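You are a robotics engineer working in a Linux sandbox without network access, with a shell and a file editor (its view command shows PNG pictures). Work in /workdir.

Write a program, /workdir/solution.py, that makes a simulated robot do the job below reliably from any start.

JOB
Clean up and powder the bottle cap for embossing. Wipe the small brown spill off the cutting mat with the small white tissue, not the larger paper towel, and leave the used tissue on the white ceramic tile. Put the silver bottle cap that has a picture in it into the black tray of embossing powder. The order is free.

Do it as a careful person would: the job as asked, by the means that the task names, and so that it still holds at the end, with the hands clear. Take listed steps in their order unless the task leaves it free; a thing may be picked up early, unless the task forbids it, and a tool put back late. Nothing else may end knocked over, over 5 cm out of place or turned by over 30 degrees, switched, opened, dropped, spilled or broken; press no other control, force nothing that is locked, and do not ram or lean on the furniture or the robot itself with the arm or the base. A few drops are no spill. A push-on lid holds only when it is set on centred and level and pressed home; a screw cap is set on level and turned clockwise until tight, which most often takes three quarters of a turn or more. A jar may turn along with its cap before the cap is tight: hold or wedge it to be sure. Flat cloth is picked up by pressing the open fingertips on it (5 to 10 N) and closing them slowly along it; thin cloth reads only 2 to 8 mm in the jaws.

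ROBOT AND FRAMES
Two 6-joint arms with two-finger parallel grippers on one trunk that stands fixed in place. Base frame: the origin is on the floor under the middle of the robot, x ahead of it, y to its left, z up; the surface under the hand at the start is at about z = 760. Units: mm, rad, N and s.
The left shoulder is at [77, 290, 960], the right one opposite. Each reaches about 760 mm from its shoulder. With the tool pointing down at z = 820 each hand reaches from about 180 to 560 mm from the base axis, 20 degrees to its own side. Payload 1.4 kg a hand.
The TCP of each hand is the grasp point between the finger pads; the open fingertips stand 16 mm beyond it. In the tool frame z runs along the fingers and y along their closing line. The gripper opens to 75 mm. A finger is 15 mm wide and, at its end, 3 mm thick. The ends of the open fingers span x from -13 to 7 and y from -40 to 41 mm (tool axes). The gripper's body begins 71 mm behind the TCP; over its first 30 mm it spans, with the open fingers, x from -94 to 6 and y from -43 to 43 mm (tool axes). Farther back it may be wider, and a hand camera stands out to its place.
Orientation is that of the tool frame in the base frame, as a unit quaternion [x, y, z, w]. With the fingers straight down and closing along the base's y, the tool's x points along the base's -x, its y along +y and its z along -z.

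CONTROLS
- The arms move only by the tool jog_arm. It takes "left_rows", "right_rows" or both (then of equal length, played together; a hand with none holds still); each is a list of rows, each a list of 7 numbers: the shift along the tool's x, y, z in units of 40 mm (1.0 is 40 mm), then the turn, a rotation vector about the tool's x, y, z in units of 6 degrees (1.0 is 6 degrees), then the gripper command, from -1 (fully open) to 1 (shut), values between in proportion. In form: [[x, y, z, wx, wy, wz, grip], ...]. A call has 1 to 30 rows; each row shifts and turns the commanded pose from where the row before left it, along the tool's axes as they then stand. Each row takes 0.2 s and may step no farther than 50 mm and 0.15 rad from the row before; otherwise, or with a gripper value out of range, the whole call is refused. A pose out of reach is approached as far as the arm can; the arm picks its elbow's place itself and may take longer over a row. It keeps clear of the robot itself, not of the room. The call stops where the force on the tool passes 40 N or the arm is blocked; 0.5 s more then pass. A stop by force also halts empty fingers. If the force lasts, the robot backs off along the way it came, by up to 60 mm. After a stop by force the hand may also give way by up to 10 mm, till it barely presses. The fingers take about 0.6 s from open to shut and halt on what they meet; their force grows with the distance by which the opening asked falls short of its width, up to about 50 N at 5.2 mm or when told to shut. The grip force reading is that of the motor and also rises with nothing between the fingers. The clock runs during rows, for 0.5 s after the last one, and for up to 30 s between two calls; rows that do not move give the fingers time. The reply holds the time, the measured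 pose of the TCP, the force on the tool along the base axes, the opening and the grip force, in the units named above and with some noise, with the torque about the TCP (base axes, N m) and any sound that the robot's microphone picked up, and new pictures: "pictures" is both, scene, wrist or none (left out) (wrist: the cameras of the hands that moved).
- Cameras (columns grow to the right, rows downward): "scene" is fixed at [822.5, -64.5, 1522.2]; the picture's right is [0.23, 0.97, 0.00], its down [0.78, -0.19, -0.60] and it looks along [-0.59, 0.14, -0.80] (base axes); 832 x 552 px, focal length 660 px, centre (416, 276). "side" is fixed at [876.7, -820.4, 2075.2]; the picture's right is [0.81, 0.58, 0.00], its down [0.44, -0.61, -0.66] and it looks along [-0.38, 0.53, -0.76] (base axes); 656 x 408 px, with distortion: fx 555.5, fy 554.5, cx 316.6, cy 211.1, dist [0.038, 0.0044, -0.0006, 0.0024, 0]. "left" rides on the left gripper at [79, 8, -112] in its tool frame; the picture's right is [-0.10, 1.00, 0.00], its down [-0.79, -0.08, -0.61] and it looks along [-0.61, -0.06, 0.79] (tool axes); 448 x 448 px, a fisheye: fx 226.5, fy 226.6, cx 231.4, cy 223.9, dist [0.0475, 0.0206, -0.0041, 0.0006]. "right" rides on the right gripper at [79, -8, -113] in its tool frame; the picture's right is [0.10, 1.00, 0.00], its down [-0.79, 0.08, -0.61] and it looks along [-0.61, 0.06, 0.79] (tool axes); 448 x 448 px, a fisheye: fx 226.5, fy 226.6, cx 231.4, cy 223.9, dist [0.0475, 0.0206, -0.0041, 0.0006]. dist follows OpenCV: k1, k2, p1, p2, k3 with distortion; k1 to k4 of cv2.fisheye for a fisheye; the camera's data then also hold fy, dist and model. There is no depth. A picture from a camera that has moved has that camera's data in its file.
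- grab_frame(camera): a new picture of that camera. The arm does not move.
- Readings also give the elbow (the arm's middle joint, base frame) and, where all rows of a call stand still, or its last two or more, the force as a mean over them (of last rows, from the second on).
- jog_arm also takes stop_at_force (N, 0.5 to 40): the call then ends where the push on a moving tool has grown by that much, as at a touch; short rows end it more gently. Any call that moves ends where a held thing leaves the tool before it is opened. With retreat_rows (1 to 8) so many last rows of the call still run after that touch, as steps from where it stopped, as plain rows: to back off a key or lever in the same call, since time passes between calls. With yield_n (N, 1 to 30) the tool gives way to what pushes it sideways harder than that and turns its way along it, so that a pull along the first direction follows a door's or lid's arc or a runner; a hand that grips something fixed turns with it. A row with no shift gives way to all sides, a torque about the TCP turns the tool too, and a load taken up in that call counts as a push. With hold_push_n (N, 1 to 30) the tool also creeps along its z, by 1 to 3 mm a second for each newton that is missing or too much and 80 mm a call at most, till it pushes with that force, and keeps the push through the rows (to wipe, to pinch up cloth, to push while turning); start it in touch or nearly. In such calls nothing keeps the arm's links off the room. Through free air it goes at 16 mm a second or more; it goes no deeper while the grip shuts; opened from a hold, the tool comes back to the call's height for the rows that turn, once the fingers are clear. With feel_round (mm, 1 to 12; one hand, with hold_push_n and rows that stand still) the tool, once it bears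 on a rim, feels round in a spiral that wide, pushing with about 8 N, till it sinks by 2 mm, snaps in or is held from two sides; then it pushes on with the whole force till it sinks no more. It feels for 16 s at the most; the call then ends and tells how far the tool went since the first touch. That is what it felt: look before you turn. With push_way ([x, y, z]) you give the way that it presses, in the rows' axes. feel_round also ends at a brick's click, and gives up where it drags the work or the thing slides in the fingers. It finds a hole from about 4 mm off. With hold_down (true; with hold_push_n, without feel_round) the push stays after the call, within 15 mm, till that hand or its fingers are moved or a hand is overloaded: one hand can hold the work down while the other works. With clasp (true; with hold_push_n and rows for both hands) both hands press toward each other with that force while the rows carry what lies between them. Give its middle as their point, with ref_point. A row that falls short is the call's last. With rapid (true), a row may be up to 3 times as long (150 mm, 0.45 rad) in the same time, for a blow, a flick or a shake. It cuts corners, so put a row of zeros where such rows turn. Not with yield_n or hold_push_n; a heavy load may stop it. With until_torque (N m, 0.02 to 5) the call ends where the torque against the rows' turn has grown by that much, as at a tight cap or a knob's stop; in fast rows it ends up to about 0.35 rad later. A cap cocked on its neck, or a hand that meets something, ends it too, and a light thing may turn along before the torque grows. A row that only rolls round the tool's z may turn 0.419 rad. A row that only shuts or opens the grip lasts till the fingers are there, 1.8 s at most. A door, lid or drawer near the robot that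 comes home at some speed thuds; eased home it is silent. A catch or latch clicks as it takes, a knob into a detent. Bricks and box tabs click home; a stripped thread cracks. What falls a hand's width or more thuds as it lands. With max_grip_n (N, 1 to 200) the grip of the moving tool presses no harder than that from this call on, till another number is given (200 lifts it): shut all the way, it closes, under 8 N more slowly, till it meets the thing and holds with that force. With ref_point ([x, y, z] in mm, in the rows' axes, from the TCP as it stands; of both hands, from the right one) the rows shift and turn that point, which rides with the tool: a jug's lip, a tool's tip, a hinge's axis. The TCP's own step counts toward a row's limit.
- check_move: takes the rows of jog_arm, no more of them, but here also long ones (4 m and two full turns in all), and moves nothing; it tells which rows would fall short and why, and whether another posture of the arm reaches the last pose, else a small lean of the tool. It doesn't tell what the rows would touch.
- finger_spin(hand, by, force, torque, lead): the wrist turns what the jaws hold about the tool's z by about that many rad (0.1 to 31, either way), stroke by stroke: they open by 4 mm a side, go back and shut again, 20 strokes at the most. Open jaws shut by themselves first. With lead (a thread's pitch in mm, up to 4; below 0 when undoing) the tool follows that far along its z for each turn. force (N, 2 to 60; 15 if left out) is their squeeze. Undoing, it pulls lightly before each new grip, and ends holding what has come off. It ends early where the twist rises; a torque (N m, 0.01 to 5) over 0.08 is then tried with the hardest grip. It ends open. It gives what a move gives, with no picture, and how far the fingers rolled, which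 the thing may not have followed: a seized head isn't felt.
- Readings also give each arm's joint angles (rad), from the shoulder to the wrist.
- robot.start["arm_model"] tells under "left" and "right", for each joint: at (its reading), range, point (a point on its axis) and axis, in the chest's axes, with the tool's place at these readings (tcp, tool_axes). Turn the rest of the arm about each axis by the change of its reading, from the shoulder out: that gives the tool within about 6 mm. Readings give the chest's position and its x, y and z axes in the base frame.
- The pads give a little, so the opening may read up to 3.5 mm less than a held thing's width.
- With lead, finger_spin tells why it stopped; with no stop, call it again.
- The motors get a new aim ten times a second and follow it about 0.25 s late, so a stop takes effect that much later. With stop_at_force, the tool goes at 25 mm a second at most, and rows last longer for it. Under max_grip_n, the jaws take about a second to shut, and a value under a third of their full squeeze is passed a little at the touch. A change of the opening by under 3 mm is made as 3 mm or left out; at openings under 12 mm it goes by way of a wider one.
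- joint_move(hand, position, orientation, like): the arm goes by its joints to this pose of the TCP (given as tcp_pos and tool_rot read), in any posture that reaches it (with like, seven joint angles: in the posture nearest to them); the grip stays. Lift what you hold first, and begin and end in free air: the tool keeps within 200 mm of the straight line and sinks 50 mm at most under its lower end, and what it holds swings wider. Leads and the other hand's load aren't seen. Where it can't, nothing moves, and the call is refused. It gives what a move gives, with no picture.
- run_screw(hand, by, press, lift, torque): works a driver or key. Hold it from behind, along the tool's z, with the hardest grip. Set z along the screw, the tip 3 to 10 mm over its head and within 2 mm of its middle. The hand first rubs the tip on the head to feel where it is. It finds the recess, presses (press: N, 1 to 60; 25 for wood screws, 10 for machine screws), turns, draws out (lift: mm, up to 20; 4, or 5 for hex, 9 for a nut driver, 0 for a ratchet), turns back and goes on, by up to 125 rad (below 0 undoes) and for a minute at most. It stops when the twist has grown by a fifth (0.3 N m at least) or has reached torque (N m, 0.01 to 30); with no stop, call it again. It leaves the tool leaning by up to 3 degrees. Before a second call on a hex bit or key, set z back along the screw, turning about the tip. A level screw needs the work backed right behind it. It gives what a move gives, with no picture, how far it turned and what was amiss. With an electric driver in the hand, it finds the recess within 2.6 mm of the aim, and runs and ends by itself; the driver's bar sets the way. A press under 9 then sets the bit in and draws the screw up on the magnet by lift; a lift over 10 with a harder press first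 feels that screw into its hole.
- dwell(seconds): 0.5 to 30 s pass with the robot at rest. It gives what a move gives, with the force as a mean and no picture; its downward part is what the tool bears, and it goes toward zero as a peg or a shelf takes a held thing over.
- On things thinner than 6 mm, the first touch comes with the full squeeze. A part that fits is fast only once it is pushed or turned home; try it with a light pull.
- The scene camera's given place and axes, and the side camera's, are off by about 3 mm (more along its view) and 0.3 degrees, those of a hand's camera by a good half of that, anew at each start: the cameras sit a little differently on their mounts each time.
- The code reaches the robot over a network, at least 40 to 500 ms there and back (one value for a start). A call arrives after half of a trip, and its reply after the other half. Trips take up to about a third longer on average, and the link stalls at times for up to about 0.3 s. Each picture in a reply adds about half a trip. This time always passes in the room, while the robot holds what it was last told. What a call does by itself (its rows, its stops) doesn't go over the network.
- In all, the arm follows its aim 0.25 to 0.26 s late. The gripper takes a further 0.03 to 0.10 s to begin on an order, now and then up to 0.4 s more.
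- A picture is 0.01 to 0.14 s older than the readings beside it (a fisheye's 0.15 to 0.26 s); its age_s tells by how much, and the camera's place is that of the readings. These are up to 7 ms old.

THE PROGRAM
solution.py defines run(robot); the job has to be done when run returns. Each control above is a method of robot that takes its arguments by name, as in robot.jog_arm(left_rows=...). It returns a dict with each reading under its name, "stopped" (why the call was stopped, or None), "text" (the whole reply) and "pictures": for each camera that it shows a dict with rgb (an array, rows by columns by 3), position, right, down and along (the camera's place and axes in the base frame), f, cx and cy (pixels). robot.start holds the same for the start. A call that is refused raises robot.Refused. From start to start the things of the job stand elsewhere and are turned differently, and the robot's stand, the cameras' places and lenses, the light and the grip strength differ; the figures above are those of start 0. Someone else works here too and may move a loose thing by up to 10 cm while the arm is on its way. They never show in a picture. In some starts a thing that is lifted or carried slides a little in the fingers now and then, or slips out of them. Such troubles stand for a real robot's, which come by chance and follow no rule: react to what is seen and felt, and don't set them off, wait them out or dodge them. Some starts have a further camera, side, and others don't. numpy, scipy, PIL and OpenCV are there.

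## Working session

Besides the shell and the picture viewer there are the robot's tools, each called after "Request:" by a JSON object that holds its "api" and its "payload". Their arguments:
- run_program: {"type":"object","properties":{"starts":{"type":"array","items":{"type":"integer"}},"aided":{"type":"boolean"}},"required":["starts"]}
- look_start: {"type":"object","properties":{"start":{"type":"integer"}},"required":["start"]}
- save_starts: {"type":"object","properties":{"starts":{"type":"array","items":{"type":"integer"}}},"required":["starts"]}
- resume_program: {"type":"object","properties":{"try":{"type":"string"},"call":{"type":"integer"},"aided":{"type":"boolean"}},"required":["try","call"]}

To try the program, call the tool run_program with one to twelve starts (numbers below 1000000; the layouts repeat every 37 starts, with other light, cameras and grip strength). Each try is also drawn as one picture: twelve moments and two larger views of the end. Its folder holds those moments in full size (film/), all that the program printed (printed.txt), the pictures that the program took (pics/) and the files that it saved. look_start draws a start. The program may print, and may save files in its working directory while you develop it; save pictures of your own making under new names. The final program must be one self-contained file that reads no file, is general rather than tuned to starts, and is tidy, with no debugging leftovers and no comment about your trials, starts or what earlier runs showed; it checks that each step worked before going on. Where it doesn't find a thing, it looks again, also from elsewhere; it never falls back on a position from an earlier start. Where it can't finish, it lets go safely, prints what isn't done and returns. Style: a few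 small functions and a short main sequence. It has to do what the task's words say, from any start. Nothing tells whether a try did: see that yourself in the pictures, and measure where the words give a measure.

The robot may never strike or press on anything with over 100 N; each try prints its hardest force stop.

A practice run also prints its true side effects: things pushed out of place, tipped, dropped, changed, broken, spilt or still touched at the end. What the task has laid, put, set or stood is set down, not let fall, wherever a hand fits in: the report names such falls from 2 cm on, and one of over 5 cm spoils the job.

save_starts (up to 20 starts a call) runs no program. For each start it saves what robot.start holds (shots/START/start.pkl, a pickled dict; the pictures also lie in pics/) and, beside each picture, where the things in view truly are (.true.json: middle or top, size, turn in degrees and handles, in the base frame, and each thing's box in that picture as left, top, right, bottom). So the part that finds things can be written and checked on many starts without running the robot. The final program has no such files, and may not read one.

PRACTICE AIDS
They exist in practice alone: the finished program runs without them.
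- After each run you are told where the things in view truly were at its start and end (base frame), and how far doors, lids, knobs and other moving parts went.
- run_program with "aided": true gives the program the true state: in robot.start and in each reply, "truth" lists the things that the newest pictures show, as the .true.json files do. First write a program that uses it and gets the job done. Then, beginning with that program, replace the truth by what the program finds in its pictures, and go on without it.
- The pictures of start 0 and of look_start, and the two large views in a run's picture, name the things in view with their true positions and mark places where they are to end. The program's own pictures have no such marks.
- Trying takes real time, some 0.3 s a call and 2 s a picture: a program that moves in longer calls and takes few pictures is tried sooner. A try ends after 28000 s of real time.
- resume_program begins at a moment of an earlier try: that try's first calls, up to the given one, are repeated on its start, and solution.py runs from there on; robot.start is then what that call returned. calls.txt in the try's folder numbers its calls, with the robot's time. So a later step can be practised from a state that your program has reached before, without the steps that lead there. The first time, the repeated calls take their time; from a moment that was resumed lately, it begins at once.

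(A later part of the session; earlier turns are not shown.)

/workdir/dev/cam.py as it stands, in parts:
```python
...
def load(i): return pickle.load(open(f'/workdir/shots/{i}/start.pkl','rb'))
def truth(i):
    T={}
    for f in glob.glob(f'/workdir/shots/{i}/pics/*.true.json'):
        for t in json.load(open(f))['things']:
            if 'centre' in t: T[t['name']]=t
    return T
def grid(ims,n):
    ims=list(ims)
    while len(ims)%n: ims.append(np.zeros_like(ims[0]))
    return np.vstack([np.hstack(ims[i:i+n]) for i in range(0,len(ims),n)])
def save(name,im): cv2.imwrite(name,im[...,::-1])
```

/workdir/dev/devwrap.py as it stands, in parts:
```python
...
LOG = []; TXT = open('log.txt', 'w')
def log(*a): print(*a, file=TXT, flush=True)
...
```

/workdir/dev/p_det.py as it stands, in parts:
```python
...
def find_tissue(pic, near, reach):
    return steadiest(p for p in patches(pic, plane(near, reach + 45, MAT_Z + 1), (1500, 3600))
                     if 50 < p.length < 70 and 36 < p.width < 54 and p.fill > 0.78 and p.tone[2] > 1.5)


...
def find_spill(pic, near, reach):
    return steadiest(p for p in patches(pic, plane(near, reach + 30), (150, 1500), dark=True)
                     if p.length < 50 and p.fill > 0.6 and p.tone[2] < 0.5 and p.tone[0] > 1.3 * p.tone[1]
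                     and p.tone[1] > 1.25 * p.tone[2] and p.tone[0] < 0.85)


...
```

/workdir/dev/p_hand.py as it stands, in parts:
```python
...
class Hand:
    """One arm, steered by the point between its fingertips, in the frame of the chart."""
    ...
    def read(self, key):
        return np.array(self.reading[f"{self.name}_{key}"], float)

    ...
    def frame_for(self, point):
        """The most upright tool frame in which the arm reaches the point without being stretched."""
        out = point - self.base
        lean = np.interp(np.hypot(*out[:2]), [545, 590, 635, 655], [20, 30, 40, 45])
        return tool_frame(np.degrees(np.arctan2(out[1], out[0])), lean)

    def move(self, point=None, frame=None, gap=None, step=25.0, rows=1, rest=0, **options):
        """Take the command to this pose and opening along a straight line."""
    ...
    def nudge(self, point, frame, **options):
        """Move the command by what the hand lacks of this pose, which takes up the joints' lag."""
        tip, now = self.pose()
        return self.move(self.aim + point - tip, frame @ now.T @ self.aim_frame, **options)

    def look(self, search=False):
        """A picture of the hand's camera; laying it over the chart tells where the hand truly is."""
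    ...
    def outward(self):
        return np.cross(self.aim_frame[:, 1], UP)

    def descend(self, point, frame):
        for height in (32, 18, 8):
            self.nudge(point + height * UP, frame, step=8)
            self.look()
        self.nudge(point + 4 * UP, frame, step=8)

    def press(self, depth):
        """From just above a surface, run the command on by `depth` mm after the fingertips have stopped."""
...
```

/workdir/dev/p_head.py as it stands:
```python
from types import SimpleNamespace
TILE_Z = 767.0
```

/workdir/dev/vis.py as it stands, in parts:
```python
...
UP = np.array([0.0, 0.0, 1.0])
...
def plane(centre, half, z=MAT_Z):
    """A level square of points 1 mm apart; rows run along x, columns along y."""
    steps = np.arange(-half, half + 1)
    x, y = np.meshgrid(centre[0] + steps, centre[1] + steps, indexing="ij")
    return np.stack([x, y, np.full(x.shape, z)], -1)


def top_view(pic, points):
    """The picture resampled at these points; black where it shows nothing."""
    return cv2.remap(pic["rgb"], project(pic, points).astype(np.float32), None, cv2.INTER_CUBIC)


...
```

View /workdir/dev/h.png

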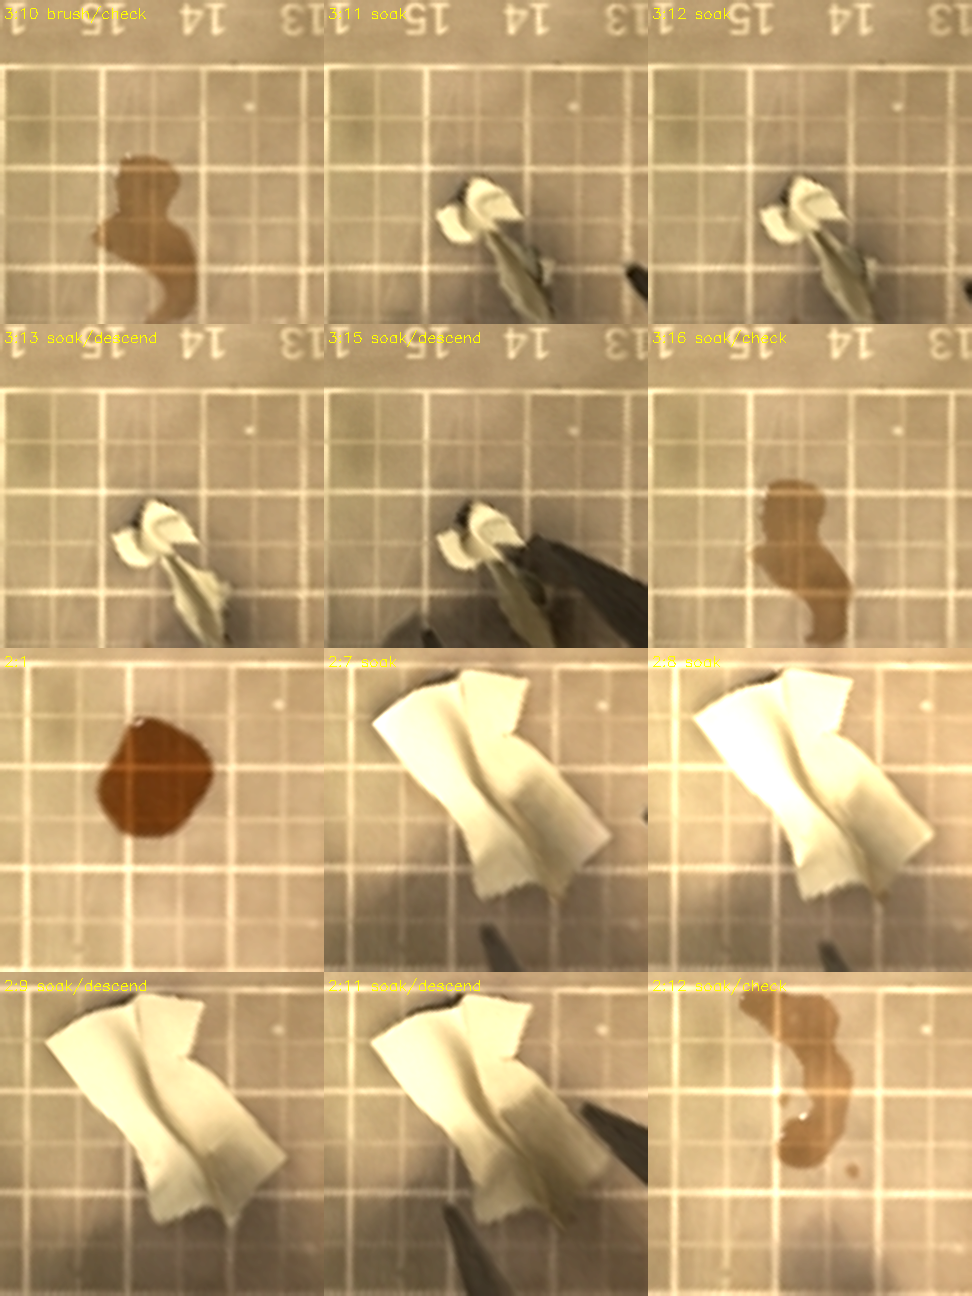

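```bash
cd /workdir/dev; sed -n 10,22p ../runs/008_start3/log.txt | cut -c1-170; sed -n 12,20p ../runs/008_start18/log.txt | cut -c1-170; cat > e8.py <<'E'

def residue(pic, c):
    pts = plane(c, 55); v = top_view(pic, pts).astype(np.float32) + 4
    lr = cv2.GaussianBlur(np.log(v[..., 0] / v[..., 2]), (0, 0), 1.5)
    mat = pts[..., 0] > c[0] - 42
    d = (lr - np.median(lr[mat])) * mat
    m = d > 0.09
    return int(m.sum()), int(d[m].sum()), round(float(np.percentile(d[m], 90)), 2) if m.any() else 0, (pts[m].mean(0) - c) if m.any() else np.zeros(3)


def run(robot):
    chart = robot.start['pictures']['scene']
    V = {582: 'M', 767: 'N', 418: 'O', 810: 'P'}[min((582, 767, 418, 810), key=lambda x: abs(x - chart['position'][0]))]
    h = Hand(robot, 'right', chart)
    t = find_tissue(chart, (480, 30), 330); R0 = R = h.frame_for(t.at)
    h.move(t.at + [-60, -20, 120], R, gap=16 if V == 'N' else 24)
    pic = h.look(True)
    S = find_spill(pic, (480, -50), 120); log('RES', V, residue(pic, S.at))
    h.move(t.at + 60 * UP); t = find_tissue(h.look(), t.at, 110)
    off = -24 if V == 'N' else 0
    h.descend(t.at + off * h.outward(), R); h.press(18)
    R = h.frame_for(S.at); side = R[:, 1]; out = np.cross(side, UP)
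    def check(tag):
        h.move(h.aim + 50 * UP, step=10)
        h.move(S.at + 85 * UP + 25 * out, R0); r = residue(h.look(), S.at); log('RES', V, tag, len(LOG), r, h.read('finger_gap'), h.read('gripper_force'))
        return S.at + r[3]
    def down(A, z):
        A = A + 0.7 * off * out
        h.move(A + 45 * UP, R)
        for z in (25, max(z, 8), z): h.nudge(A + z * UP, R, step=8)
    def brush(A):
        down(A, 4); a0 = h.aim
        for d in (20, -20, 20, -20, 0): h.move(a0 + d * side, step=4)
        robot.dwell(seconds=5); h.look(); return check('brush')
    h.move(gap=0, rows=12, rest=2, **({'max_grip_n': 1} if V == 'O' else {}))
    h.move(t.at + 50 * UP, R0, step=10); h.look()
    A = S.at
    if V in 'NO': A = brush(A); A = brush(A)
    if V == 'M':
        A = brush(A); down(A, 3); h.look(); h.move(gap=3.5, rest=3); h.look(); robot.dwell(seconds=10); h.look(); check('loose')
    if V == 'P':
        down(A, 3); h.move(gap=34, rows=5); robot.dwell(seconds=15); h.look()
        h.press(6); h.look()
        for g in (20, 13, 9, 5): h.move(gap=g, rows=3, rest=2); h.look()
        check('loose5')
E
cat vis.py p_head.py p_det.py p_hand.py e8.py devwrap.py > ../solution.py
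```

```text
    r descend             t=15 at [571.9 -46.5 773.8] [26.8 26.   0.2] lag [ 1.1 -2.7  0.4] F [-1.4 -1.2  0.8] gap 23.9 0.0 
#5  r descend             look at [571.8 -47.  774.5] [26.8 26.   0.1] match 0.88 err [  4.5 -12.5  -2.3] [ 1.1  1.5 -2.2]
    r descend             t=16 at [570.4 -45.9 767.3] [26.4 26.2 -0.2] lag [ 1.1 -3.4  0.7] F [-11.3  -6.7   1.2] gap 23.9 0.0 
    r press               t=18 at [572.6 -44.8 764. ] [26.4 27.5 -0.2] lag [ 8.4  0.3 16.4] F [5.9 3.5 5.8] gap 23.9 0.2 
    r press               t=19 at [572.5 -44.6 763.8] [26.3 27.8 -0.1] lag [ 9.3  0.9 19.5] F [4.5 3.  5.1] gap 23.9 0.0 
    r                     t=25 at [576.9 -42.  764. ] [26.3 29.2 -0.1] lag [13.7  3.5 19.7] F [-3.1 -0.9  2.8] gap 1.8 7.3 
    r                     t=28 at [566.5 -47.8 802.1] [26.6 24.8  0. ] lag [ -3.9  -2.5 -10.9] F [-0.3 -0.5 -1.8] gap 1.8 8.0 
#6  r                     look at [566.3 -47.6 801.1] [26.4 24.8 -0.1] match 0.73 err [  4.3 -12.3  -3.3] [ 1.   1.4 -2.3]
    r down                t=30 at [455.  -31.4 799.4] [34.5 19.2  0. ] lag [-2.2 -6.  -7.6] F [ 5.9  4.  -1.3] gap 1.8 7.4 
    r down                t=31 at [460.8 -24.6 799. ] [34.8 21.2  0. ] lag [ 1.4 -5.1  4.5] F [-4.8 -3.3  1.6] gap 1.8 7.3 
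    r down                t=32 at [459.  -26.  770.2] [34.6 20.1 -0.2] lag [ 3.1 -5.7  4.7] F [-0.3 -0.8  2. ] gap 1.8 7.4 
    r down                t=34 at [457.7 -26.9 767.1] [34.7 20.2 -0.1] lag [ 3.6 -7.1  4.8] F [ 0.8 -0.2  1.9] gap 1.8 7.2 
#7  r                     look at [460.  -28.5 769. ] [34.6 19.7 -0.2] match 0.85 err [  6.7 -13.8  -1.4] [ 0.6  1.7 -2.5]
    r descend             t=13 at [572.8 -38.2 772.4] [26.7 25.1  0.1] lag [3.1 0.6 0.9] F [7.8 4.1 0.5] gap 24.1 0.1 
    r press               t=15 at [570.2 -39.4 760.3] [26.7 25.4  0.1] lag [5.6 1.9 7.8] F [5.7 3.7 2.3] gap 24.1 0.0 
    r press               t=16 at [570.  -39.3 759.7] [26.8 26.2  0.2] lag [ 8.6  3.6 19.3] F [3.8 2.6 5.3] gap 24.1 0.0 
    r                     t=31 at [575.1 -38.5 759.9] [26.5 27.8 -0.3] lag [13.7  4.4 19.4] F [-5.1 -3.   3.4] gap 2.0 2.5 
    r                     t=34 at [575.  -39.1 822.5] [26.6 25.4 -0.3] lag [4.6 0.5 9.5] F [-7.9 -4.8 -0.3] gap 2.0 2.6 
#6  r                     look at [574.5 -37.  822.7] [26.7 25.6 -0.5] match 0.80 err [  1.4 -13.   -8.2] [-0.4  2.4  0.6]
    r down                t=35 at [452.7 -26.7 799.3] [34.8 19.2 -0.1] lag [ 2.4 -1.7 -7.7] F [ 7.1  5.2 -1.7] gap 2.0 2.8 
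    r down                t=36 at [451.1 -25.  789.3] [35.2 20.3  0.1] lag [ 3.3 -1.6 -5.5] F [ 3.3  2.1 -0.4] gap 2.0 2.4 
    r down                t=38 at [454.6 -21.7 781.5] [35.2 21.3  0. ] lag [7.6 1.7 6. ] F [-0.7 -1.1  1.7] gap 2.0 3.2 
```

Request:
{"api": "run_program", "payload": {"starts": [3,2,18,35]}}

```text
start 3: the program ran to its end; ended at 75 s after 42 calls; force stops 0; side effects: wipe is still touched; picture: runs/010_start3/film.png
truly, at the start (base frame, mm): small tissue middle [565.0, -39.0, 763.0], its own corners [[529.0, -29.0, 762.0], [546.0, -71.0, 762.0], [601.0, -49.0, 762.0], [585.0, -7.0, 762.0]], 100% lying open; ceramic tile top [300.0, -100.0, 767.0], turned -93.0 degrees; picture bottle cap middle [569.0, 52.0, 764.0], turned 103.0 degrees; powder tray middle [494.0, 290.0, 783.0], turned 6.0 degrees; ceramic tile middle [300.0, -100.0, 763.0], turned -90.0 degrees; circle punch middle [583.0, -193.0, 787.0], turned 78.0 degrees; punch lever middle [588.0, -222.0, 797.0], turned to -0.0 degrees (shut 0.0, open 14.0); teaspoon middle [502.0, 470.0, 768.0], turned 0.0 degrees
truly, at the end (base frame, mm): small tissue middle [468.0, -11.0, 834.0], its own corners [[455.0, -7.0, 828.0], [465.0, -23.0, 833.0], [490.0, -15.0, 832.0], [477.0, 4.0, 832.0]], 26% lying open; ceramic tile top [300.0, -100.0, 767.0], turned -93.0 degrees; picture bottle cap middle [569.0, 52.0, 764.0], turned 103.0 degrees; powder tray middle [494.0, 290.0, 783.0], turned 6.0 degrees; ceramic tile middle [300.0, -100.0, 763.0], turned -90.0 degrees; ink pad lid middle [662.0, 2.0, 775.0], turned 59.0 degrees; embossing ink pad middle [662.0, 2.0, 768.0], turned 59.0 degrees; circle punch middle [583.0, -193.0, 787.0], turned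 78.0 degrees; punch lever middle [588.0, -222.0, 797.0], turned to -0.0 degrees (shut 0.0, open 14.0); cutting mat middle [701.0, 0.0, 761.0], turned -90.0 degrees; lighter safety switch middle [728.0, -73.0, 772.0], slid to 0.0 (shut 0.0, open 5.0); blank bottle cap middle [637.0, -222.0, 776.0], turned -90.0 degrees; wooden block middle [670.0, -236.0, 768.0], turned -12.0 degrees; utility lighter middle [802.0, -78.0, 772.0], turned -90.0 degrees; lighter trigger middle [773.0, -84.0, 773.0], slid to -0.0 (shut 0.0, open 8.0); paper towel middle [779.0, -30.0, 762.0], its own corners [[796.0, 50.0, 762.0], [704.0, -64.0, 762.0], [762.0, -110.0, 762.0], [853.0, 4.0, 762.0]], 100% lying open
truly, parts that move: punch lever turns from 0 (shut) to 14 (open) degrees: -0 at the start, -0 to -0 on the way, -0 at the end; lighter safety switch slides from 0 (shut) to 5 (open) mm: 0 at the start, 0 to 0 on the way, 0 at the end; lighter trigger slides from 0 (shut) to 8 (open) mm: -0 at the start, -0 to -0 on the way, -0 at the end

start 2: the program ran to its end; ended at 108 s after 44 calls; force stops 0; side effects: wipe was laid on the spill, not wiped over it; picture: runs/010_start2/film.png
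truly, at the start (base frame, mm): small tissue middle [565.0, -39.0, 763.0], its own corners [[529.0, -29.0, 762.0], [546.0, -71.0, 762.0], [601.0, -49.0, 762.0], [585.0, -7.0, 762.0]], 100% lying open; ceramic tile top [300.0, -100.0, 767.0], turned -93.0 degrees; picture bottle cap middle [526.0, 105.0, 764.0], turned -98.0 degrees; powder tray middle [482.0, 269.0, 783.0], turned -158.0 degrees; ceramic tile middle [300.0, -100.0, 763.0], turned -90.0 degrees; circle punch middle [583.0, -193.0, 787.0], turned 78.0 degrees; punch lever middle [588.0, -222.0, 797.0], turned to -0.0 degrees (shut 0.0, open 14.0); teaspoon middle [502.0, 470.0, 768.0], turned 0.0 degrees
truly, at the end (base frame, mm): small tissue middle [564.0, -42.0, 765.0], its own corners [[533.0, -38.0, 766.0], [544.0, -61.0, 768.0], [597.0, -57.0, 762.0], [585.0, -14.0, 762.0]], 91% lying open; ceramic tile top [300.0, -100.0, 767.0], turned -93.0 degrees; picture bottle cap middle [526.0, 105.0, 764.0], turned -98.0 degrees; powder tray middle [482.0, 269.0, 783.0], turned -158.0 degrees; ceramic tile middle [300.0, -100.0, 763.0], turned -90.0 degrees; ink pad lid middle [662.0, 2.0, 775.0], turned 59.0 degrees; embossing ink pad middle [662.0, 2.0, 768.0], turned 59.0 degrees; circle punch middle [583.0, -193.0, 787.0], turned 78.0 degrees; punch lever middle [588.0, -222.0, 797.0], turned to -0.0 degrees (shut 0.0, open 14.0); cutting mat middle [701.0, 0.0, 761.0], turned -90.0 degrees; lighter safety switch middle [728.0, -73.0, 772.0], slid to 0.0 (shut 0.0, open 5.0); blank bottle cap middle [637.0, -222.0, 776.0], turned -90.0 degrees; wooden block middle [670.0, -236.0, 768.0], turned -12.0 degrees; utility lighter middle [802.0, -78.0, 772.0], turned -90.0 degrees; lighter trigger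 middle [773.0, -84.0, 773.0], slid to -0.0 (shut 0.0, open 8.0); paper towel middle [779.0, -30.0, 762.0], its own corners [[796.0, 50.0, 762.0], [704.0, -64.0, 762.0], [762.0, -110.0, 762.0], [853.0, 4.0, 762.0]], 100% lying open
truly, parts that move: punch lever turns from 0 (shut) to 14 (open) degrees: -0 at the start, -0 to -0 on the way, -0 at the end; lighter safety switch slides from 0 (shut) to 5 (open) mm: 0 at the start, 0 to 0 on the way, 0 at the end; lighter trigger slides from 0 (shut) to 8 (open) mm: -0 at the start, -0 to -0 on the way, -0 at the end

start 18: the program ran to its end; ended at 67 s after 44 calls; force stops 0; side effects: wipe was laid on the spill, not wiped over it; picture: runs/010_start18/film.png
truly, at the start (base frame, mm): small tissue middle [565.0, -39.0, 763.0], its own corners [[529.0, -29.0, 762.0], [546.0, -71.0, 762.0], [601.0, -49.0, 762.0], [585.0, -7.0, 762.0]], 100% lying open; ceramic tile top [300.0, -100.0, 767.0], turned -93.0 degrees; picture bottle cap middle [570.0, 95.0, 764.0], turned -66.0 degrees; powder tray middle [515.0, 244.0, 783.0], turned -99.0 degrees; ceramic tile middle [300.0, -100.0, 763.0], turned -90.0 degrees; punch lever middle [588.0, -222.0, 797.0], turned to -0.0 degrees (shut 0.0, open 14.0); circle punch middle [583.0, -193.0, 787.0], turned 78.0 degrees; tweezers middle [478.0, -408.0, 764.0], turned 0.0 degrees; tweezers leaf middle [480.0, -414.0, 764.0], turned to -0.0 degrees (shut 0.0, open 5.0); blank bottle cap middle [637.0, -222.0, 776.0], turned -90.0 degrees; ink pad lid middle [662.0, 2.0, 775.0], turned 59.0 degrees; wooden block middle [670.0, -236.0, 768.0], turned -12.0 degrees; embossing ink pad middle [662.0, 2.0, 768.0], turned 59.0 degrees
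truly, at the end (base frame, mm): small tissue middle [566.0, -38.0, 763.0], its own corners [[531.0, -32.0, 762.0], [545.0, -67.0, 762.0], [601.0, -48.0, 762.0], [585.0, -7.0, 763.0]], 100% lying open; ceramic tile top [300.0, -100.0, 767.0], turned -93.0 degrees; picture bottle cap middle [570.0, 95.0, 764.0], turned -66.0 degrees; powder tray middle [515.0, 244.0, 783.0], turned -99.0 degrees; ceramic tile middle [300.0, -100.0, 763.0], turned -90.0 degrees; ink pad lid middle [662.0, 2.0, 775.0], turned 59.0 degrees; embossing ink pad middle [662.0, 2.0, 768.0], turned 59.0 degrees; circle punch middle [583.0, -193.0, 787.0], turned 78.0 degrees; punch lever middle [588.0, -222.0, 797.0], turned to -0.0 degrees (shut 0.0, open 14.0); cutting mat middle [701.0, 0.0, 761.0], turned -90.0 degrees; lighter safety switch middle [728.0, -73.0, 772.0], slid to 0.0 (shut 0.0, open 5.0); blank bottle cap middle [637.0, -222.0, 776.0], turned -90.0 degrees; wooden block middle [670.0, -236.0, 768.0], turned -12.0 degrees; utility lighter middle [802.0, -78.0, 772.0], turned -90.0 degrees; paper towel middle [779.0, -30.0, 762.0], its own corners [[796.0, 50.0, 762.0], [704.0, -64.0, 762.0], [762.0, -110.0, 762.0], [853.0, 4.0, 762.0]], 100% lying open; lighter trigger middle [773.0, -84.0, 773.0], slid to -0.0 (shut 0.0, open 8.0)
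truly, parts that move: punch lever turns from 0 (shut) to 14 (open) degrees: -0 at the start, -0 to -0 on the way, -0 at the end; tweezers leaf turns from 0 (shut) to 5 (open) degrees: -0 at the start, -0 to -0 on the way, -0 at the end; lighter safety switch slides from 0 (shut) to 5 (open) mm: 0 at the start, 0 to 0 on the way, 0 at the end; lighter trigger slides from 0 (shut) to 8 (open) mm: -0 at the start, -0 to -0 on the way, -0 at the end

start 35: the program ran to its end; ended at 78 s after 35 calls; force stops 0; side effects: none; picture: runs/010_start35/film.png
truly, at the start (base frame, mm): small tissue middle [565.0, -39.0, 763.0], its own corners [[529.0, -29.0, 762.0], [546.0, -71.0, 762.0], [601.0, -49.0, 762.0], [585.0, -7.0, 762.0]], 100% lying open; ceramic tile top [300.0, -100.0, 767.0], turned -93.0 degrees; picture bottle cap middle [537.0, 7.0, 764.0], turned -5.0 degrees; powder tray middle [488.0, 189.0, 783.0], turned 77.0 degrees; ceramic tile middle [300.0, -100.0, 763.0], turned -90.0 degrees; circle punch middle [583.0, -193.0, 787.0], turned 78.0 degrees; punch lever middle [588.0, -222.0, 797.0], turned to -0.0 degrees (shut 0.0, open 14.0)
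truly, at the end (base frame, mm): small tissue middle [447.0, -19.0, 766.0], its own corners [[434.0, -7.0, 762.0], [434.0, -38.0, 776.0], [473.0, -19.0, 762.0], [455.0, 4.0, 762.0]], 42% lying open; ceramic tile top [300.0, -100.0, 767.0], turned -93.0 degrees; picture bottle cap middle [537.0, 7.0, 764.0], turned -5.0 degrees; powder tray middle [488.0, 189.0, 783.0], turned 77.0 degrees; ink pad lid middle [662.0, 2.0, 775.0], turned 59.0 degrees; embossing ink pad middle [662.0, 2.0, 768.0], turned 59.0 degrees; ceramic tile middle [300.0, -100.0, 763.0], turned -90.0 degrees; circle punch middle [583.0, -193.0, 787.0], turned 78.0 degrees; cutting mat middle [701.0, 0.0, 761.0], turned -90.0 degrees; punch lever middle [588.0, -222.0, 797.0], turned to -0.0 degrees (shut 0.0, open 14.0); lighter safety switch middle [728.0, -73.0, 772.0], slid to 0.0 (shut 0.0, open 5.0); blank bottle cap middle [637.0, -222.0, 776.0], turned -90.0 degrees; utility lighter middle [802.0, -78.0, 772.0], turned -90.0 degrees; wooden block middle [670.0, -236.0, 768.0], turned -12.0 degrees; paper towel middle [779.0, -30.0, 762.0], its own corners [[796.0, 50.0, 762.0], [704.0, -64.0, 762.0], [762.0, -110.0, 762.0], [853.0, 4.0, 762.0]], 100% lying open; picture sheet middle [755.0, 163.0, 762.0], its own corners [[678.0, 293.0, 762.0], [603.0, 158.0, 762.0], [831.0, 32.0, 762.0], [906.0, 168.0, 762.0]], 100% lying open
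truly, parts that move: punch lever turns from 0 (shut) to 14 (open) degrees: -0 at the start, -0 to -0 on the way, -0 at the end; lighter safety switch slides from 0 (shut) to 5 (open) mm: 0 at the start, 0 to 0 on the way, 0 at the end
```

```bash
cd /workdir/dev; grep -h RES ../runs/010_start*/log.txt; grep -h 't=' ../runs/010_start35/log.txt | tail -12 | cut -c1-150;  grep -h 't=' ../runs/010_start3/log.txt | tail -4 | cut -c1-150; grep -h 't=' ../runs/010_start18/log.txt | sed -n 7,11p | cut -c1-150; cat > z.py <<'E'
from vis import *
from cam import grid,save,truth
import pickle,glob,sys
ims=[]
for a in sys.argv[2:]:
    s,ks=a.split(':')
    L=pickle.load(open(f'../runs/{sys.argv[1]}_start{s}/log.pkl','rb'))
    T=truth(int(s)%37)
    c=np.array(T['small tissue']['centre'][:2])+[-113,22]
    for k in ks.split(','):
        tag,n,p,R,r=L[int(k)-1]
        pts=plane(c,45); pts=cv2.resize(pts,None,fx=2.7,fy=2.7)
        im=top_view(r['pictures'][n],pts)
        im=np.clip(im*1.3,0,255).astype(np.uint8)
        cv2.putText(im,f'{s}:{k} {tag}',(3,18),0,0.5,(255,255,0),1); ims.append(im)
save('h.png',grid(ims,4))
E
python z.py 010 3:8,9,10,11,12 35:7,8,9,10,11,12,13
```

```text
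RES O (758, 638, 1.26, array([-0.8, -0.1,  0. ]))
RES O brush 8 (742, 554, 1.12, array([-1. , -0.1,  0. ])) 0.0 8.1
RES O brush 10 (740, 546, 1.09, array([-1. , -0.1,  0. ])) 0.0 6.9
RES N (795, 694, 1.25, array([-0.6, -0.1,  0. ]))
RES N brush 8 (780, 610, 1.16, array([-0.6, -0.4,  0. ])) 0.0 43.3
RES N brush 10 (778, 593, 1.12, array([-0.6, -0.4,  0. ])) 0.0 42.8
RES M (781, 708, 1.3, array([-0.7, -0.1,  0. ]))
RES M brush 8 (607, 175, 0.41, array([4.1, 2.2, 0. ])) 1.4 59.0
RES M loose 12 (617, 171, 0.37, array([4. , 2.4, 0. ])) 2.7 0.1
RES P (781, 662, 1.29, array([-0.7, -0.1,  0. ]))
RES P loose5 13 (0, 0, 0, array([0., 0., 0.])) 5.6 0.1
    r down                t=33 at [438.9 -28.7 799.7] [35.5 18.7 -0.4] lag [-5.8 -6.1 -7.3] F [ 0.7 -0.1 -1.7] gap 1.4 51.4 
    r down                t=34 at [450.8 -19.3 800.9] [35.6 21.9 -0.1] lag [ 0.3 -2.8  6.6] F [0.6 0.3 0.9] gap 1.4 51.5 
    r down                t=36 at [443.9 -22.  769.6] [35.8 19.9  0. ] lag [-0.5 -2.3  6.2] F [ 0.9 -1.1  1.2] gap 1.4 50.6 
    r down                t=36 at [444.5 -21.6 765.8] [35.9 20.   0.1] lag [-0.6 -1.4  7.1] F [2.9 1.8 2. ] gap 1.4 51.2 
    r                     t=38 at [443.9 -21.9 763.4] [36.  19.8  0.2] lag [-1.3 -1.7  4.7] F [-3.2 -2.5  1.1] gap 33.8 0.0 
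    r press               t=55 at [445.8 -20.4 762.7] [35.7 20.1  1. ] lag [ 0.5  0.6 10.9] F [0.9 0.9 3.2] gap 33.8 0.0 
    r                     t=58 at [447.8 -21.7 762.8] [35.5 20.4  0.5] lag [ 2.  -0.7 10.8] F [0.7 1.6 2.8] gap 20.0 0.2 
    r                     t=60 at [448.6 -21.5 762.5] [35.5 20.8  0.4] lag [ 2.7 -0.1 10.6] F [1.7 1.  4.4] gap 12.0 0.2 
    r                     t=67 at [448.7 -21.3 762.7] [35.8 20.9  0.3] lag [ 3.  -0.1 10.6] F [1.9 0.7 3.4] gap 8.0 0.4 
    r                     t=74 at [448.9 -20.4 762.6] [35.7 21.2  0.8] lag [ 2.8  1.3 10.5] F [2.6 1.6 2.1] gap 5.6 0.0 
    r check               t=77 at [442.7 -24.9 794.2] [35.7 18.4  0.8] lag [-3.1 -3.4 -7.7] F [ 1.2 -0.6 -1.5] gap 5.6 0.0 
    r check               t=78 at [463.4  -8.5 838.3] [27.6 22.9 -0.1] lag [-1.6 -0.5 -8.7] F [-5.7 -5.1 -2.6] gap 5.6 0.1 
    r down                t=58 at [461.3 -23.3 763.7] [34.7 20.2  0. ] lag [ 2.  -3.4  4.3] F [0.1 0.2 1.6] gap 1.4 59.0 
    r                     t=60 at [461.2 -23.2 764.6] [34.5 19.8 -0.3] lag [ 1.7 -3.8  3. ] F [-1.9 -2.7  0.8] gap 2.9 0.5 
    r check               t=73 at [455.  -27.1 799.2] [34.5 17.8 -0.3] lag [ -4.4  -7.8 -12.6] F [ 4.8  2.1 -2.9] gap 2.7 0.0 
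    r check               t=75 at [471.4 -17.4 838.2] [26.9 24.9  0.1] lag [-6.5 -6.2 -8.8] F [ 0.9 -0.2 -0.9] gap 2.7 0.1 
    r press               t=14 at [563.3 -45.8 760.4] [26.9 25.6 -0.1] lag [7.5 0.9 9.2] F [5.8 3.4 2.8] gap 24.1 0.0 
    r press               t=15 at [562.9 -45.6 759.9] [26.9 26.4 -0. ] lag [10.   2.5 19.3] F [1.8 1.1 5. ] gap 24.1 0.0 
    r                     t=17 at [564.3 -45.8 761.1] [26.6 26.8 -0.1] lag [0. 0. 0.] F [-0.2 -0.4  0.6] gap 20.0 0.0 stopped in row 2 (right hand): t
    r                     t=18 at [559.5 -47.7 805.1] [26.8 23.9 -0.2] lag [-4.2 -2.1 -7.9] F [-9.4 -6.2 -1.5] gap 0.0 7.5 
    r brush/down          t=20 at [447.2 -25.8 795.2] [35.1 19.3  0.3] lag [ -3.2  -0.6 -11.8] F [ 5.9  4.6 -1.6] gap 0.0 7.7 
```

View /workdir/dev/h.png

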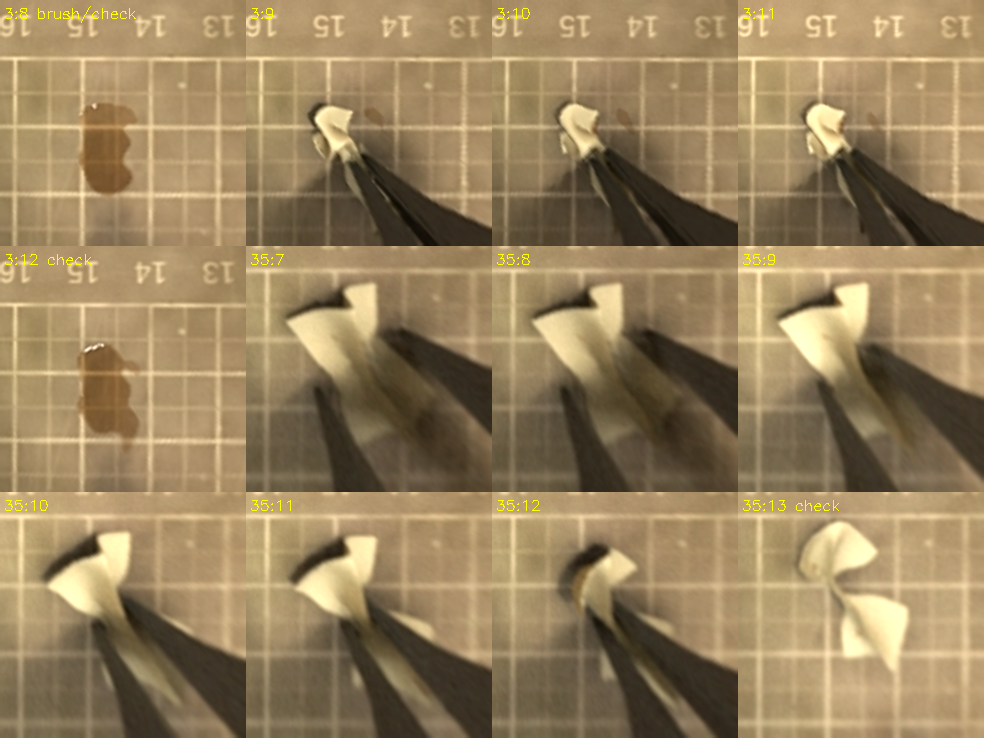

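```bash
cd /workdir/dev; grep -h stopped ../runs/010_start18/log.txt | cut -c100-400; cat > e9.py <<'E'

def residue(pic, c):
    pts = plane(c, 75); v = top_view(pic, pts).astype(np.float32) + 4
    lr = cv2.GaussianBlur(np.log(v[..., 0] / v[..., 2]), (0, 0), 1.5)
    mat = (pts[..., 0] > c[0] - 42) & (pts[..., 0] < c[0] + 42)
    d = (lr - np.median(lr[mat])) * mat
    m = d > 0.09
    return int(m.sum()), int(d[m].sum()), round(float(np.percentile(d[m], 90)), 2) if m.any() else 0, (pts[m].mean(0) - c) if m.any() else np.zeros(3)


def run(robot):
    chart = robot.start['pictures']['scene']
    V = {582: 'Q', 767: 'R', 418: 'S', 810: 'T'}[min((582, 767, 418, 810), key=lambda x: abs(x - chart['position'][0]))]
    h = Hand(robot, 'right', chart)
    t = find_tissue(chart, (480, 30), 330); R0 = R = h.frame_for(t.at)
    h.move(t.at + [-60, -20, 120], R, gap=24)
    pic = h.look(True)
    S = find_spill(pic, (480, -50), 120); log('RES', V, residue(pic, S.at))
    h.move(t.at + 60 * UP); t = find_tissue(h.look(), t.at, 110)
    h.descend(t.at, R); h.press(18)
    R = h.frame_for(S.at); side = R[:, 1]; out = np.cross(side, UP)
    def check(tag, step=10):
        h.move(h.aim + 40 * UP, step=step)
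        h.move(S.at + 85 * UP + 25 * out, R0); r = residue(h.look(), S.at); log('RES', V, tag, len(LOG), r, h.read('finger_gap'), h.read('gripper_force'))
        return S.at + r[3]
    def down(A, z):
        h.move(A + 45 * UP, R)
        for z in (25, max(z, 8), z): h.nudge(A + z * UP, R, step=8)
    def brush(A):
        down(A, 4); a0 = h.aim
        for d in (20, -20, 20, -20, 0): h.move(a0 + d * side, step=4)
        robot.dwell(seconds=5); h.look()
    h.move(gap=0, rows=12, rest=2)
    h.move(t.at + 50 * UP, R0, step=10); h.look()
    A = S.at; Y = np.array([0, 1, 0.])
    brush(A)
    if V == 'Q':
        check('brush')
        down(A + 45 * Y, 2); robot.dwell(seconds=5); check('print light')
        down(A - 45 * Y, 6); h.press(15); robot.dwell(seconds=5); check('print press')
        down(A, 2); robot.dwell(seconds=10); check('again')
    if V == 'R':
        h.move(h.aim + 55 * Y, step=1.5); h.look(); check('drag slow')
    if V == 'S':
        check('slow lift', step=0.25)
        down(A, 2); robot.dwell(seconds=5); check('fast lift', step=40)
    if V == 'T':
        check('fast lift', step=40)
        down(A, 2); robot.dwell(seconds=5); h.move(h.aim + 50 * Y + 25 * UP, step=1); check('slant')
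E
cat vis.py p_head.py p_det.py p_hand.py e9.py devwrap.py > ../solution.py
```

```text
 0.6] gap 20.0 0.0 stopped in row 2 (right hand): the held thing left the tool; the commanded pose is now the measured one
```

Request:
{"api": "run_program", "payload": {"starts": [3,2,18,35]}}

```text
start 3: the program ran to its end; ended at 108 s after 55 calls; force stops 0; side effects: wipe is still touched; picture: runs/011_start3/film.png
truly, at the start (base frame, mm): small tissue middle [565.0, -39.0, 763.0], its own corners [[529.0, -29.0, 762.0], [546.0, -71.0, 762.0], [601.0, -49.0, 762.0], [585.0, -7.0, 762.0]], 100% lying open; ceramic tile top [300.0, -100.0, 767.0], turned -93.0 degrees; picture bottle cap middle [569.0, 52.0, 764.0], turned 103.0 degrees; powder tray middle [494.0, 290.0, 783.0], turned 6.0 degrees; ceramic tile middle [300.0, -100.0, 763.0], turned -90.0 degrees; circle punch middle [583.0, -193.0, 787.0], turned 78.0 degrees; punch lever middle [588.0, -222.0, 797.0], turned to -0.0 degrees (shut 0.0, open 14.0); teaspoon middle [502.0, 470.0, 768.0], turned 0.0 degrees
truly, at the end (base frame, mm): small tissue middle [471.0, -8.0, 832.0], its own corners [[462.0, -3.0, 825.0], [455.0, -17.0, 831.0], [491.0, -11.0, 831.0], [483.0, 8.0, 828.0]], 24% lying open; ceramic tile top [300.0, -100.0, 767.0], turned -93.0 degrees; picture bottle cap middle [569.0, 52.0, 764.0], turned 103.0 degrees; powder tray middle [494.0, 290.0, 783.0], turned 6.0 degrees; ceramic tile middle [300.0, -100.0, 763.0], turned -90.0 degrees; ink pad lid middle [662.0, 2.0, 775.0], turned 59.0 degrees; embossing ink pad middle [662.0, 2.0, 768.0], turned 59.0 degrees; circle punch middle [583.0, -193.0, 787.0], turned 78.0 degrees; punch lever middle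 [588.0, -222.0, 797.0], turned to -0.0 degrees (shut 0.0, open 14.0); cutting mat middle [701.0, 0.0, 761.0], turned -90.0 degrees; lighter safety switch middle [728.0, -73.0, 772.0], slid to 0.0 (shut 0.0, open 5.0); blank bottle cap middle [637.0, -222.0, 776.0], turned -90.0 degrees; wooden block middle [670.0, -236.0, 768.0], turned -12.0 degrees; utility lighter middle [802.0, -78.0, 772.0], turned -90.0 degrees; lighter trigger middle [773.0, -84.0, 773.0], slid to -0.0 (shut 0.0, open 8.0); paper towel middle [779.0, -30.0, 762.0], its own corners [[796.0, 50.0, 762.0], [704.0, -64.0, 762.0], [762.0, -110.0, 762.0], [853.0, 4.0, 762.0]], 100% lying open
truly, parts that move: punch lever turns from 0 (shut) to 14 (open) degrees: -0 at the start, -0 to -0 on the way, -0 at the end; lighter safety switch slides from 0 (shut) to 5 (open) mm: 0 at the start, 0 to 0 on the way, 0 at the end; lighter trigger slides from 0 (shut) to 8 (open) mm: -0 at the start, -0 to -0 on the way, -0 at the end

start 2: the program ran to its end; ended at 77 s after 33 calls; force stops 0; side effects: wipe is still touched; picture: runs/011_start2/film.png
truly, at the start (base frame, mm): small tissue middle [565.0, -39.0, 763.0], its own corners [[529.0, -29.0, 762.0], [546.0, -71.0, 762.0], [601.0, -49.0, 762.0], [585.0, -7.0, 762.0]], 100% lying open; ceramic tile top [300.0, -100.0, 767.0], turned -93.0 degrees; picture bottle cap middle [526.0, 105.0, 764.0], turned -98.0 degrees; powder tray middle [482.0, 269.0, 783.0], turned -158.0 degrees; ceramic tile middle [300.0, -100.0, 763.0], turned -90.0 degrees; circle punch middle [583.0, -193.0, 787.0], turned 78.0 degrees; punch lever middle [588.0, -222.0, 797.0], turned to -0.0 degrees (shut 0.0, open 14.0); teaspoon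 middle [502.0, 470.0, 768.0], turned 0.0 degrees
truly, at the end (base frame, mm): small tissue middle [465.0, -5.0, 837.0], its own corners [[451.0, -12.0, 829.0], [461.0, -17.0, 839.0], [473.0, -3.0, 834.0], [478.0, 0.0, 835.0]], 18% lying open; ceramic tile top [300.0, -100.0, 767.0], turned -93.0 degrees; picture bottle cap middle [526.0, 105.0, 764.0], turned -98.0 degrees; powder tray middle [482.0, 269.0, 783.0], turned -158.0 degrees; ceramic tile middle [300.0, -100.0, 763.0], turned -90.0 degrees; ink pad lid middle [662.0, 2.0, 775.0], turned 59.0 degrees; embossing ink pad middle [662.0, 2.0, 768.0], turned 59.0 degrees; circle punch middle [583.0, -193.0, 787.0], turned 78.0 degrees; cutting mat middle [701.0, 0.0, 761.0], turned -90.0 degrees; punch lever middle [588.0, -222.0, 797.0], turned to -0.0 degrees (shut 0.0, open 14.0); lighter safety switch middle [728.0, -73.0, 772.0], slid to 0.0 (shut 0.0, open 5.0); blank bottle cap middle [637.0, -222.0, 776.0], turned -90.0 degrees; utility lighter middle [802.0, -78.0, 772.0], turned -90.0 degrees; wooden block middle [670.0, -236.0, 768.0], turned -12.0 degrees; paper towel middle [779.0, -30.0, 762.0], its own corners [[796.0, 50.0, 762.0], [704.0, -64.0, 762.0], [762.0, -110.0, 762.0], [853.0, 4.0, 762.0]], 100% lying open; lighter trigger middle [773.0, -84.0, 773.0], slid to -0.0 (shut 0.0, open 8.0)
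truly, parts that move: punch lever turns from 0 (shut) to 14 (open) degrees: -0 at the start, -0 to -0 on the way, -0 at the end; lighter safety switch slides from 0 (shut) to 5 (open) mm: 0 at the start, 0 to 0 on the way, 0 at the end; lighter trigger slides from 0 (shut) to 8 (open) mm: -0 at the start, -0 to -0 on the way, -0 at the end

start 18: the program ran to its end; ended at 105 s after 43 calls; force stops 0; side effects: wipe is still touched; picture: runs/011_start18/film.png
truly, at the start (base frame, mm): small tissue middle [565.0, -39.0, 763.0], its own corners [[529.0, -29.0, 762.0], [546.0, -71.0, 762.0], [601.0, -49.0, 762.0], [585.0, -7.0, 762.0]], 100% lying open; ceramic tile top [300.0, -100.0, 767.0], turned -93.0 degrees; picture bottle cap middle [570.0, 95.0, 764.0], turned -66.0 degrees; powder tray middle [515.0, 244.0, 783.0], turned -99.0 degrees; ceramic tile middle [300.0, -100.0, 763.0], turned -90.0 degrees; punch lever middle [588.0, -222.0, 797.0], turned to -0.0 degrees (shut 0.0, open 14.0); circle punch middle [583.0, -193.0, 787.0], turned 78.0 degrees; tweezers middle [478.0, -408.0, 764.0], turned 0.0 degrees; tweezers leaf middle [480.0, -414.0, 764.0], turned to -0.0 degrees (shut 0.0, open 5.0); blank bottle cap middle [637.0, -222.0, 776.0], turned -90.0 degrees; ink pad lid middle [662.0, 2.0, 775.0], turned 59.0 degrees; wooden block middle [670.0, -236.0, 768.0], turned -12.0 degrees; embossing ink pad middle [662.0, 2.0, 768.0], turned 59.0 degrees
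truly, at the end (base frame, mm): small tissue middle [476.0, -3.0, 843.0], its own corners [[450.0, 4.0, 847.0], [458.0, -20.0, 853.0], [495.0, -5.0, 836.0], [490.0, 15.0, 836.0]], 37% lying open; ceramic tile top [300.0, -100.0, 767.0], turned -93.0 degrees; picture bottle cap middle [570.0, 95.0, 764.0], turned -66.0 degrees; powder tray middle [515.0, 244.0, 783.0], turned -99.0 degrees; ink pad lid middle [662.0, 2.0, 775.0], turned 59.0 degrees; embossing ink pad middle [662.0, 2.0, 768.0], turned 59.0 degrees; ceramic tile middle [300.0, -100.0, 763.0], turned -90.0 degrees; circle punch middle [583.0, -193.0, 787.0], turned 78.0 degrees; cutting mat middle [701.0, 0.0, 761.0], turned -90.0 degrees; punch lever middle [588.0, -222.0, 797.0], turned to -0.0 degrees (shut 0.0, open 14.0); lighter safety switch middle [728.0, -73.0, 772.0], slid to 0.0 (shut 0.0, open 5.0); blank bottle cap middle [637.0, -222.0, 776.0], turned -90.0 degrees; utility lighter middle [802.0, -78.0, 772.0], turned -90.0 degrees; wooden block middle [670.0, -236.0, 768.0], turned -12.0 degrees; paper towel middle [779.0, -30.0, 762.0], its own corners [[796.0, 50.0, 762.0], [704.0, -64.0, 762.0], [762.0, -110.0, 762.0], [853.0, 4.0, 762.0]], 100% lying open; lighter trigger middle [773.0, -84.0, 773.0], slid to -0.0 (shut 0.0, open 8.0)
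truly, parts that move: punch lever turns from 0 (shut) to 14 (open) degrees: -0 at the start, -0 to -0 on the way, -0 at the end; tweezers leaf turns from 0 (shut) to 5 (open) degrees: -0 at the start, -0 to -0 on the way, -0 at the end; lighter safety switch slides from 0 (shut) to 5 (open) mm: 0 at the start, 0 to 0 on the way, 0 at the end; lighter trigger slides from 0 (shut) to 8 (open) mm: -0 at the start, -0 to -0 on the way, -0 at the end

start 35: the program ran to its end; ended at 84 s after 40 calls; force stops 0; side effects: wipe is still touched; picture: runs/011_start35/film.png
truly, at the start (base frame, mm): small tissue middle [565.0, -39.0, 763.0], its own corners [[529.0, -29.0, 762.0], [546.0, -71.0, 762.0], [601.0, -49.0, 762.0], [585.0, -7.0, 762.0]], 100% lying open; ceramic tile top [300.0, -100.0, 767.0], turned -93.0 degrees; picture bottle cap middle [537.0, 7.0, 764.0], turned -5.0 degrees; powder tray middle [488.0, 189.0, 783.0], turned 77.0 degrees; ceramic tile middle [300.0, -100.0, 763.0], turned -90.0 degrees; circle punch middle [583.0, -193.0, 787.0], turned 78.0 degrees; punch lever middle [588.0, -222.0, 797.0], turned to -0.0 degrees (shut 0.0, open 14.0)
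truly, at the end (base frame, mm): small tissue middle [470.0, -3.0, 834.0], its own corners [[459.0, -3.0, 827.0], [463.0, -18.0, 829.0], [480.0, 1.0, 833.0], [479.0, 11.0, 830.0]], 22% lying open; ceramic tile top [300.0, -100.0, 767.0], turned -93.0 degrees; picture bottle cap middle [537.0, 7.0, 764.0], turned -5.0 degrees; powder tray middle [488.0, 189.0, 783.0], turned 77.0 degrees; ink pad lid middle [662.0, 2.0, 775.0], turned 59.0 degrees; embossing ink pad middle [662.0, 2.0, 768.0], turned 59.0 degrees; ceramic tile middle [300.0, -100.0, 763.0], turned -90.0 degrees; circle punch middle [583.0, -193.0, 787.0], turned 78.0 degrees; cutting mat middle [701.0, 0.0, 761.0], turned -90.0 degrees; punch lever middle [588.0, -222.0, 797.0], turned to -0.0 degrees (shut 0.0, open 14.0); lighter safety switch middle [728.0, -73.0, 772.0], slid to 0.0 (shut 0.0, open 5.0); blank bottle cap middle [637.0, -222.0, 776.0], turned -90.0 degrees; utility lighter middle [802.0, -78.0, 772.0], turned -90.0 degrees; wooden block middle [670.0, -236.0, 768.0], turned -12.0 degrees; paper towel middle [779.0, -30.0, 762.0], its own corners [[796.0, 50.0, 762.0], [704.0, -64.0, 762.0], [762.0, -110.0, 762.0], [853.0, 4.0, 762.0]], 100% lying open; picture sheet middle [755.0, 163.0, 762.0], its own corners [[678.0, 293.0, 762.0], [603.0, 158.0, 762.0], [831.0, 32.0, 762.0], [906.0, 168.0, 762.0]], 100% lying open
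truly, parts that move: punch lever turns from 0 (shut) to 14 (open) degrees: -0 at the start, -0 to -0 on the way, -0 at the end; lighter safety switch slides from 0 (shut) to 5 (open) mm: 0 at the start, 0 to 0 on the way, 0 at the end
```

```bash
cd /workdir/dev; grep -h RES ../runs/011_start*/log.txt; sed -i 's/plane(c,45); pts=cv2.resize(pts,None,fx=2.7,fy=2.7)/plane(c,80)[35:125]; pts=cv2.resize(pts,None,fx=2,fy=2)/' z.py; python z.py 011 3:8,9,10,11 2:7,8,9 18:8,9 35:8,9
```

```text
RES S (761, 638, 1.26, array([-0.6, -0.2,  0. ]))
RES S slow lift 8 (657, 176, 0.35, array([-5.9,  1.8,  0. ])) 2.0 3.5
RES S fast lift 9 (778, 200, 0.38, array([-4.7,  2.4,  0. ])) 2.0 3.3
RES R (798, 695, 1.25, array([-0.6, -0.1,  0. ]))
RES R drag slow 9 (810, 177, 0.29, array([-10.3,   3.2,   0. ])) 1.4 55.9
RES Q (783, 710, 1.3, array([-0.7, -0.2,  0. ]))
RES Q brush 8 (605, 182, 0.39, array([-10.7,  -2.9,   0. ])) 1.4 59.2
RES Q print light 9 (594, 182, 0.39, array([-11. ,  -2.4,   0. ])) 1.4 58.6
RES Q print press 10 (585, 179, 0.4, array([-11.3,  -2.3,   0. ])) 1.4 58.6
RES Q again 11 (638, 181, 0.37, array([-8.7, -1.4,  0. ])) 1.4 59.3
RES T (773, 656, 1.29, array([-0.5, -0.2,  0. ]))
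RES T fast lift 8 (624, 157, 0.36, array([4.3, 1.5, 0. ])) 1.4 51.0
RES T slant 9 (515, 144, 0.38, array([-4.1,  3.8,  0. ])) 1.4 51.0
```

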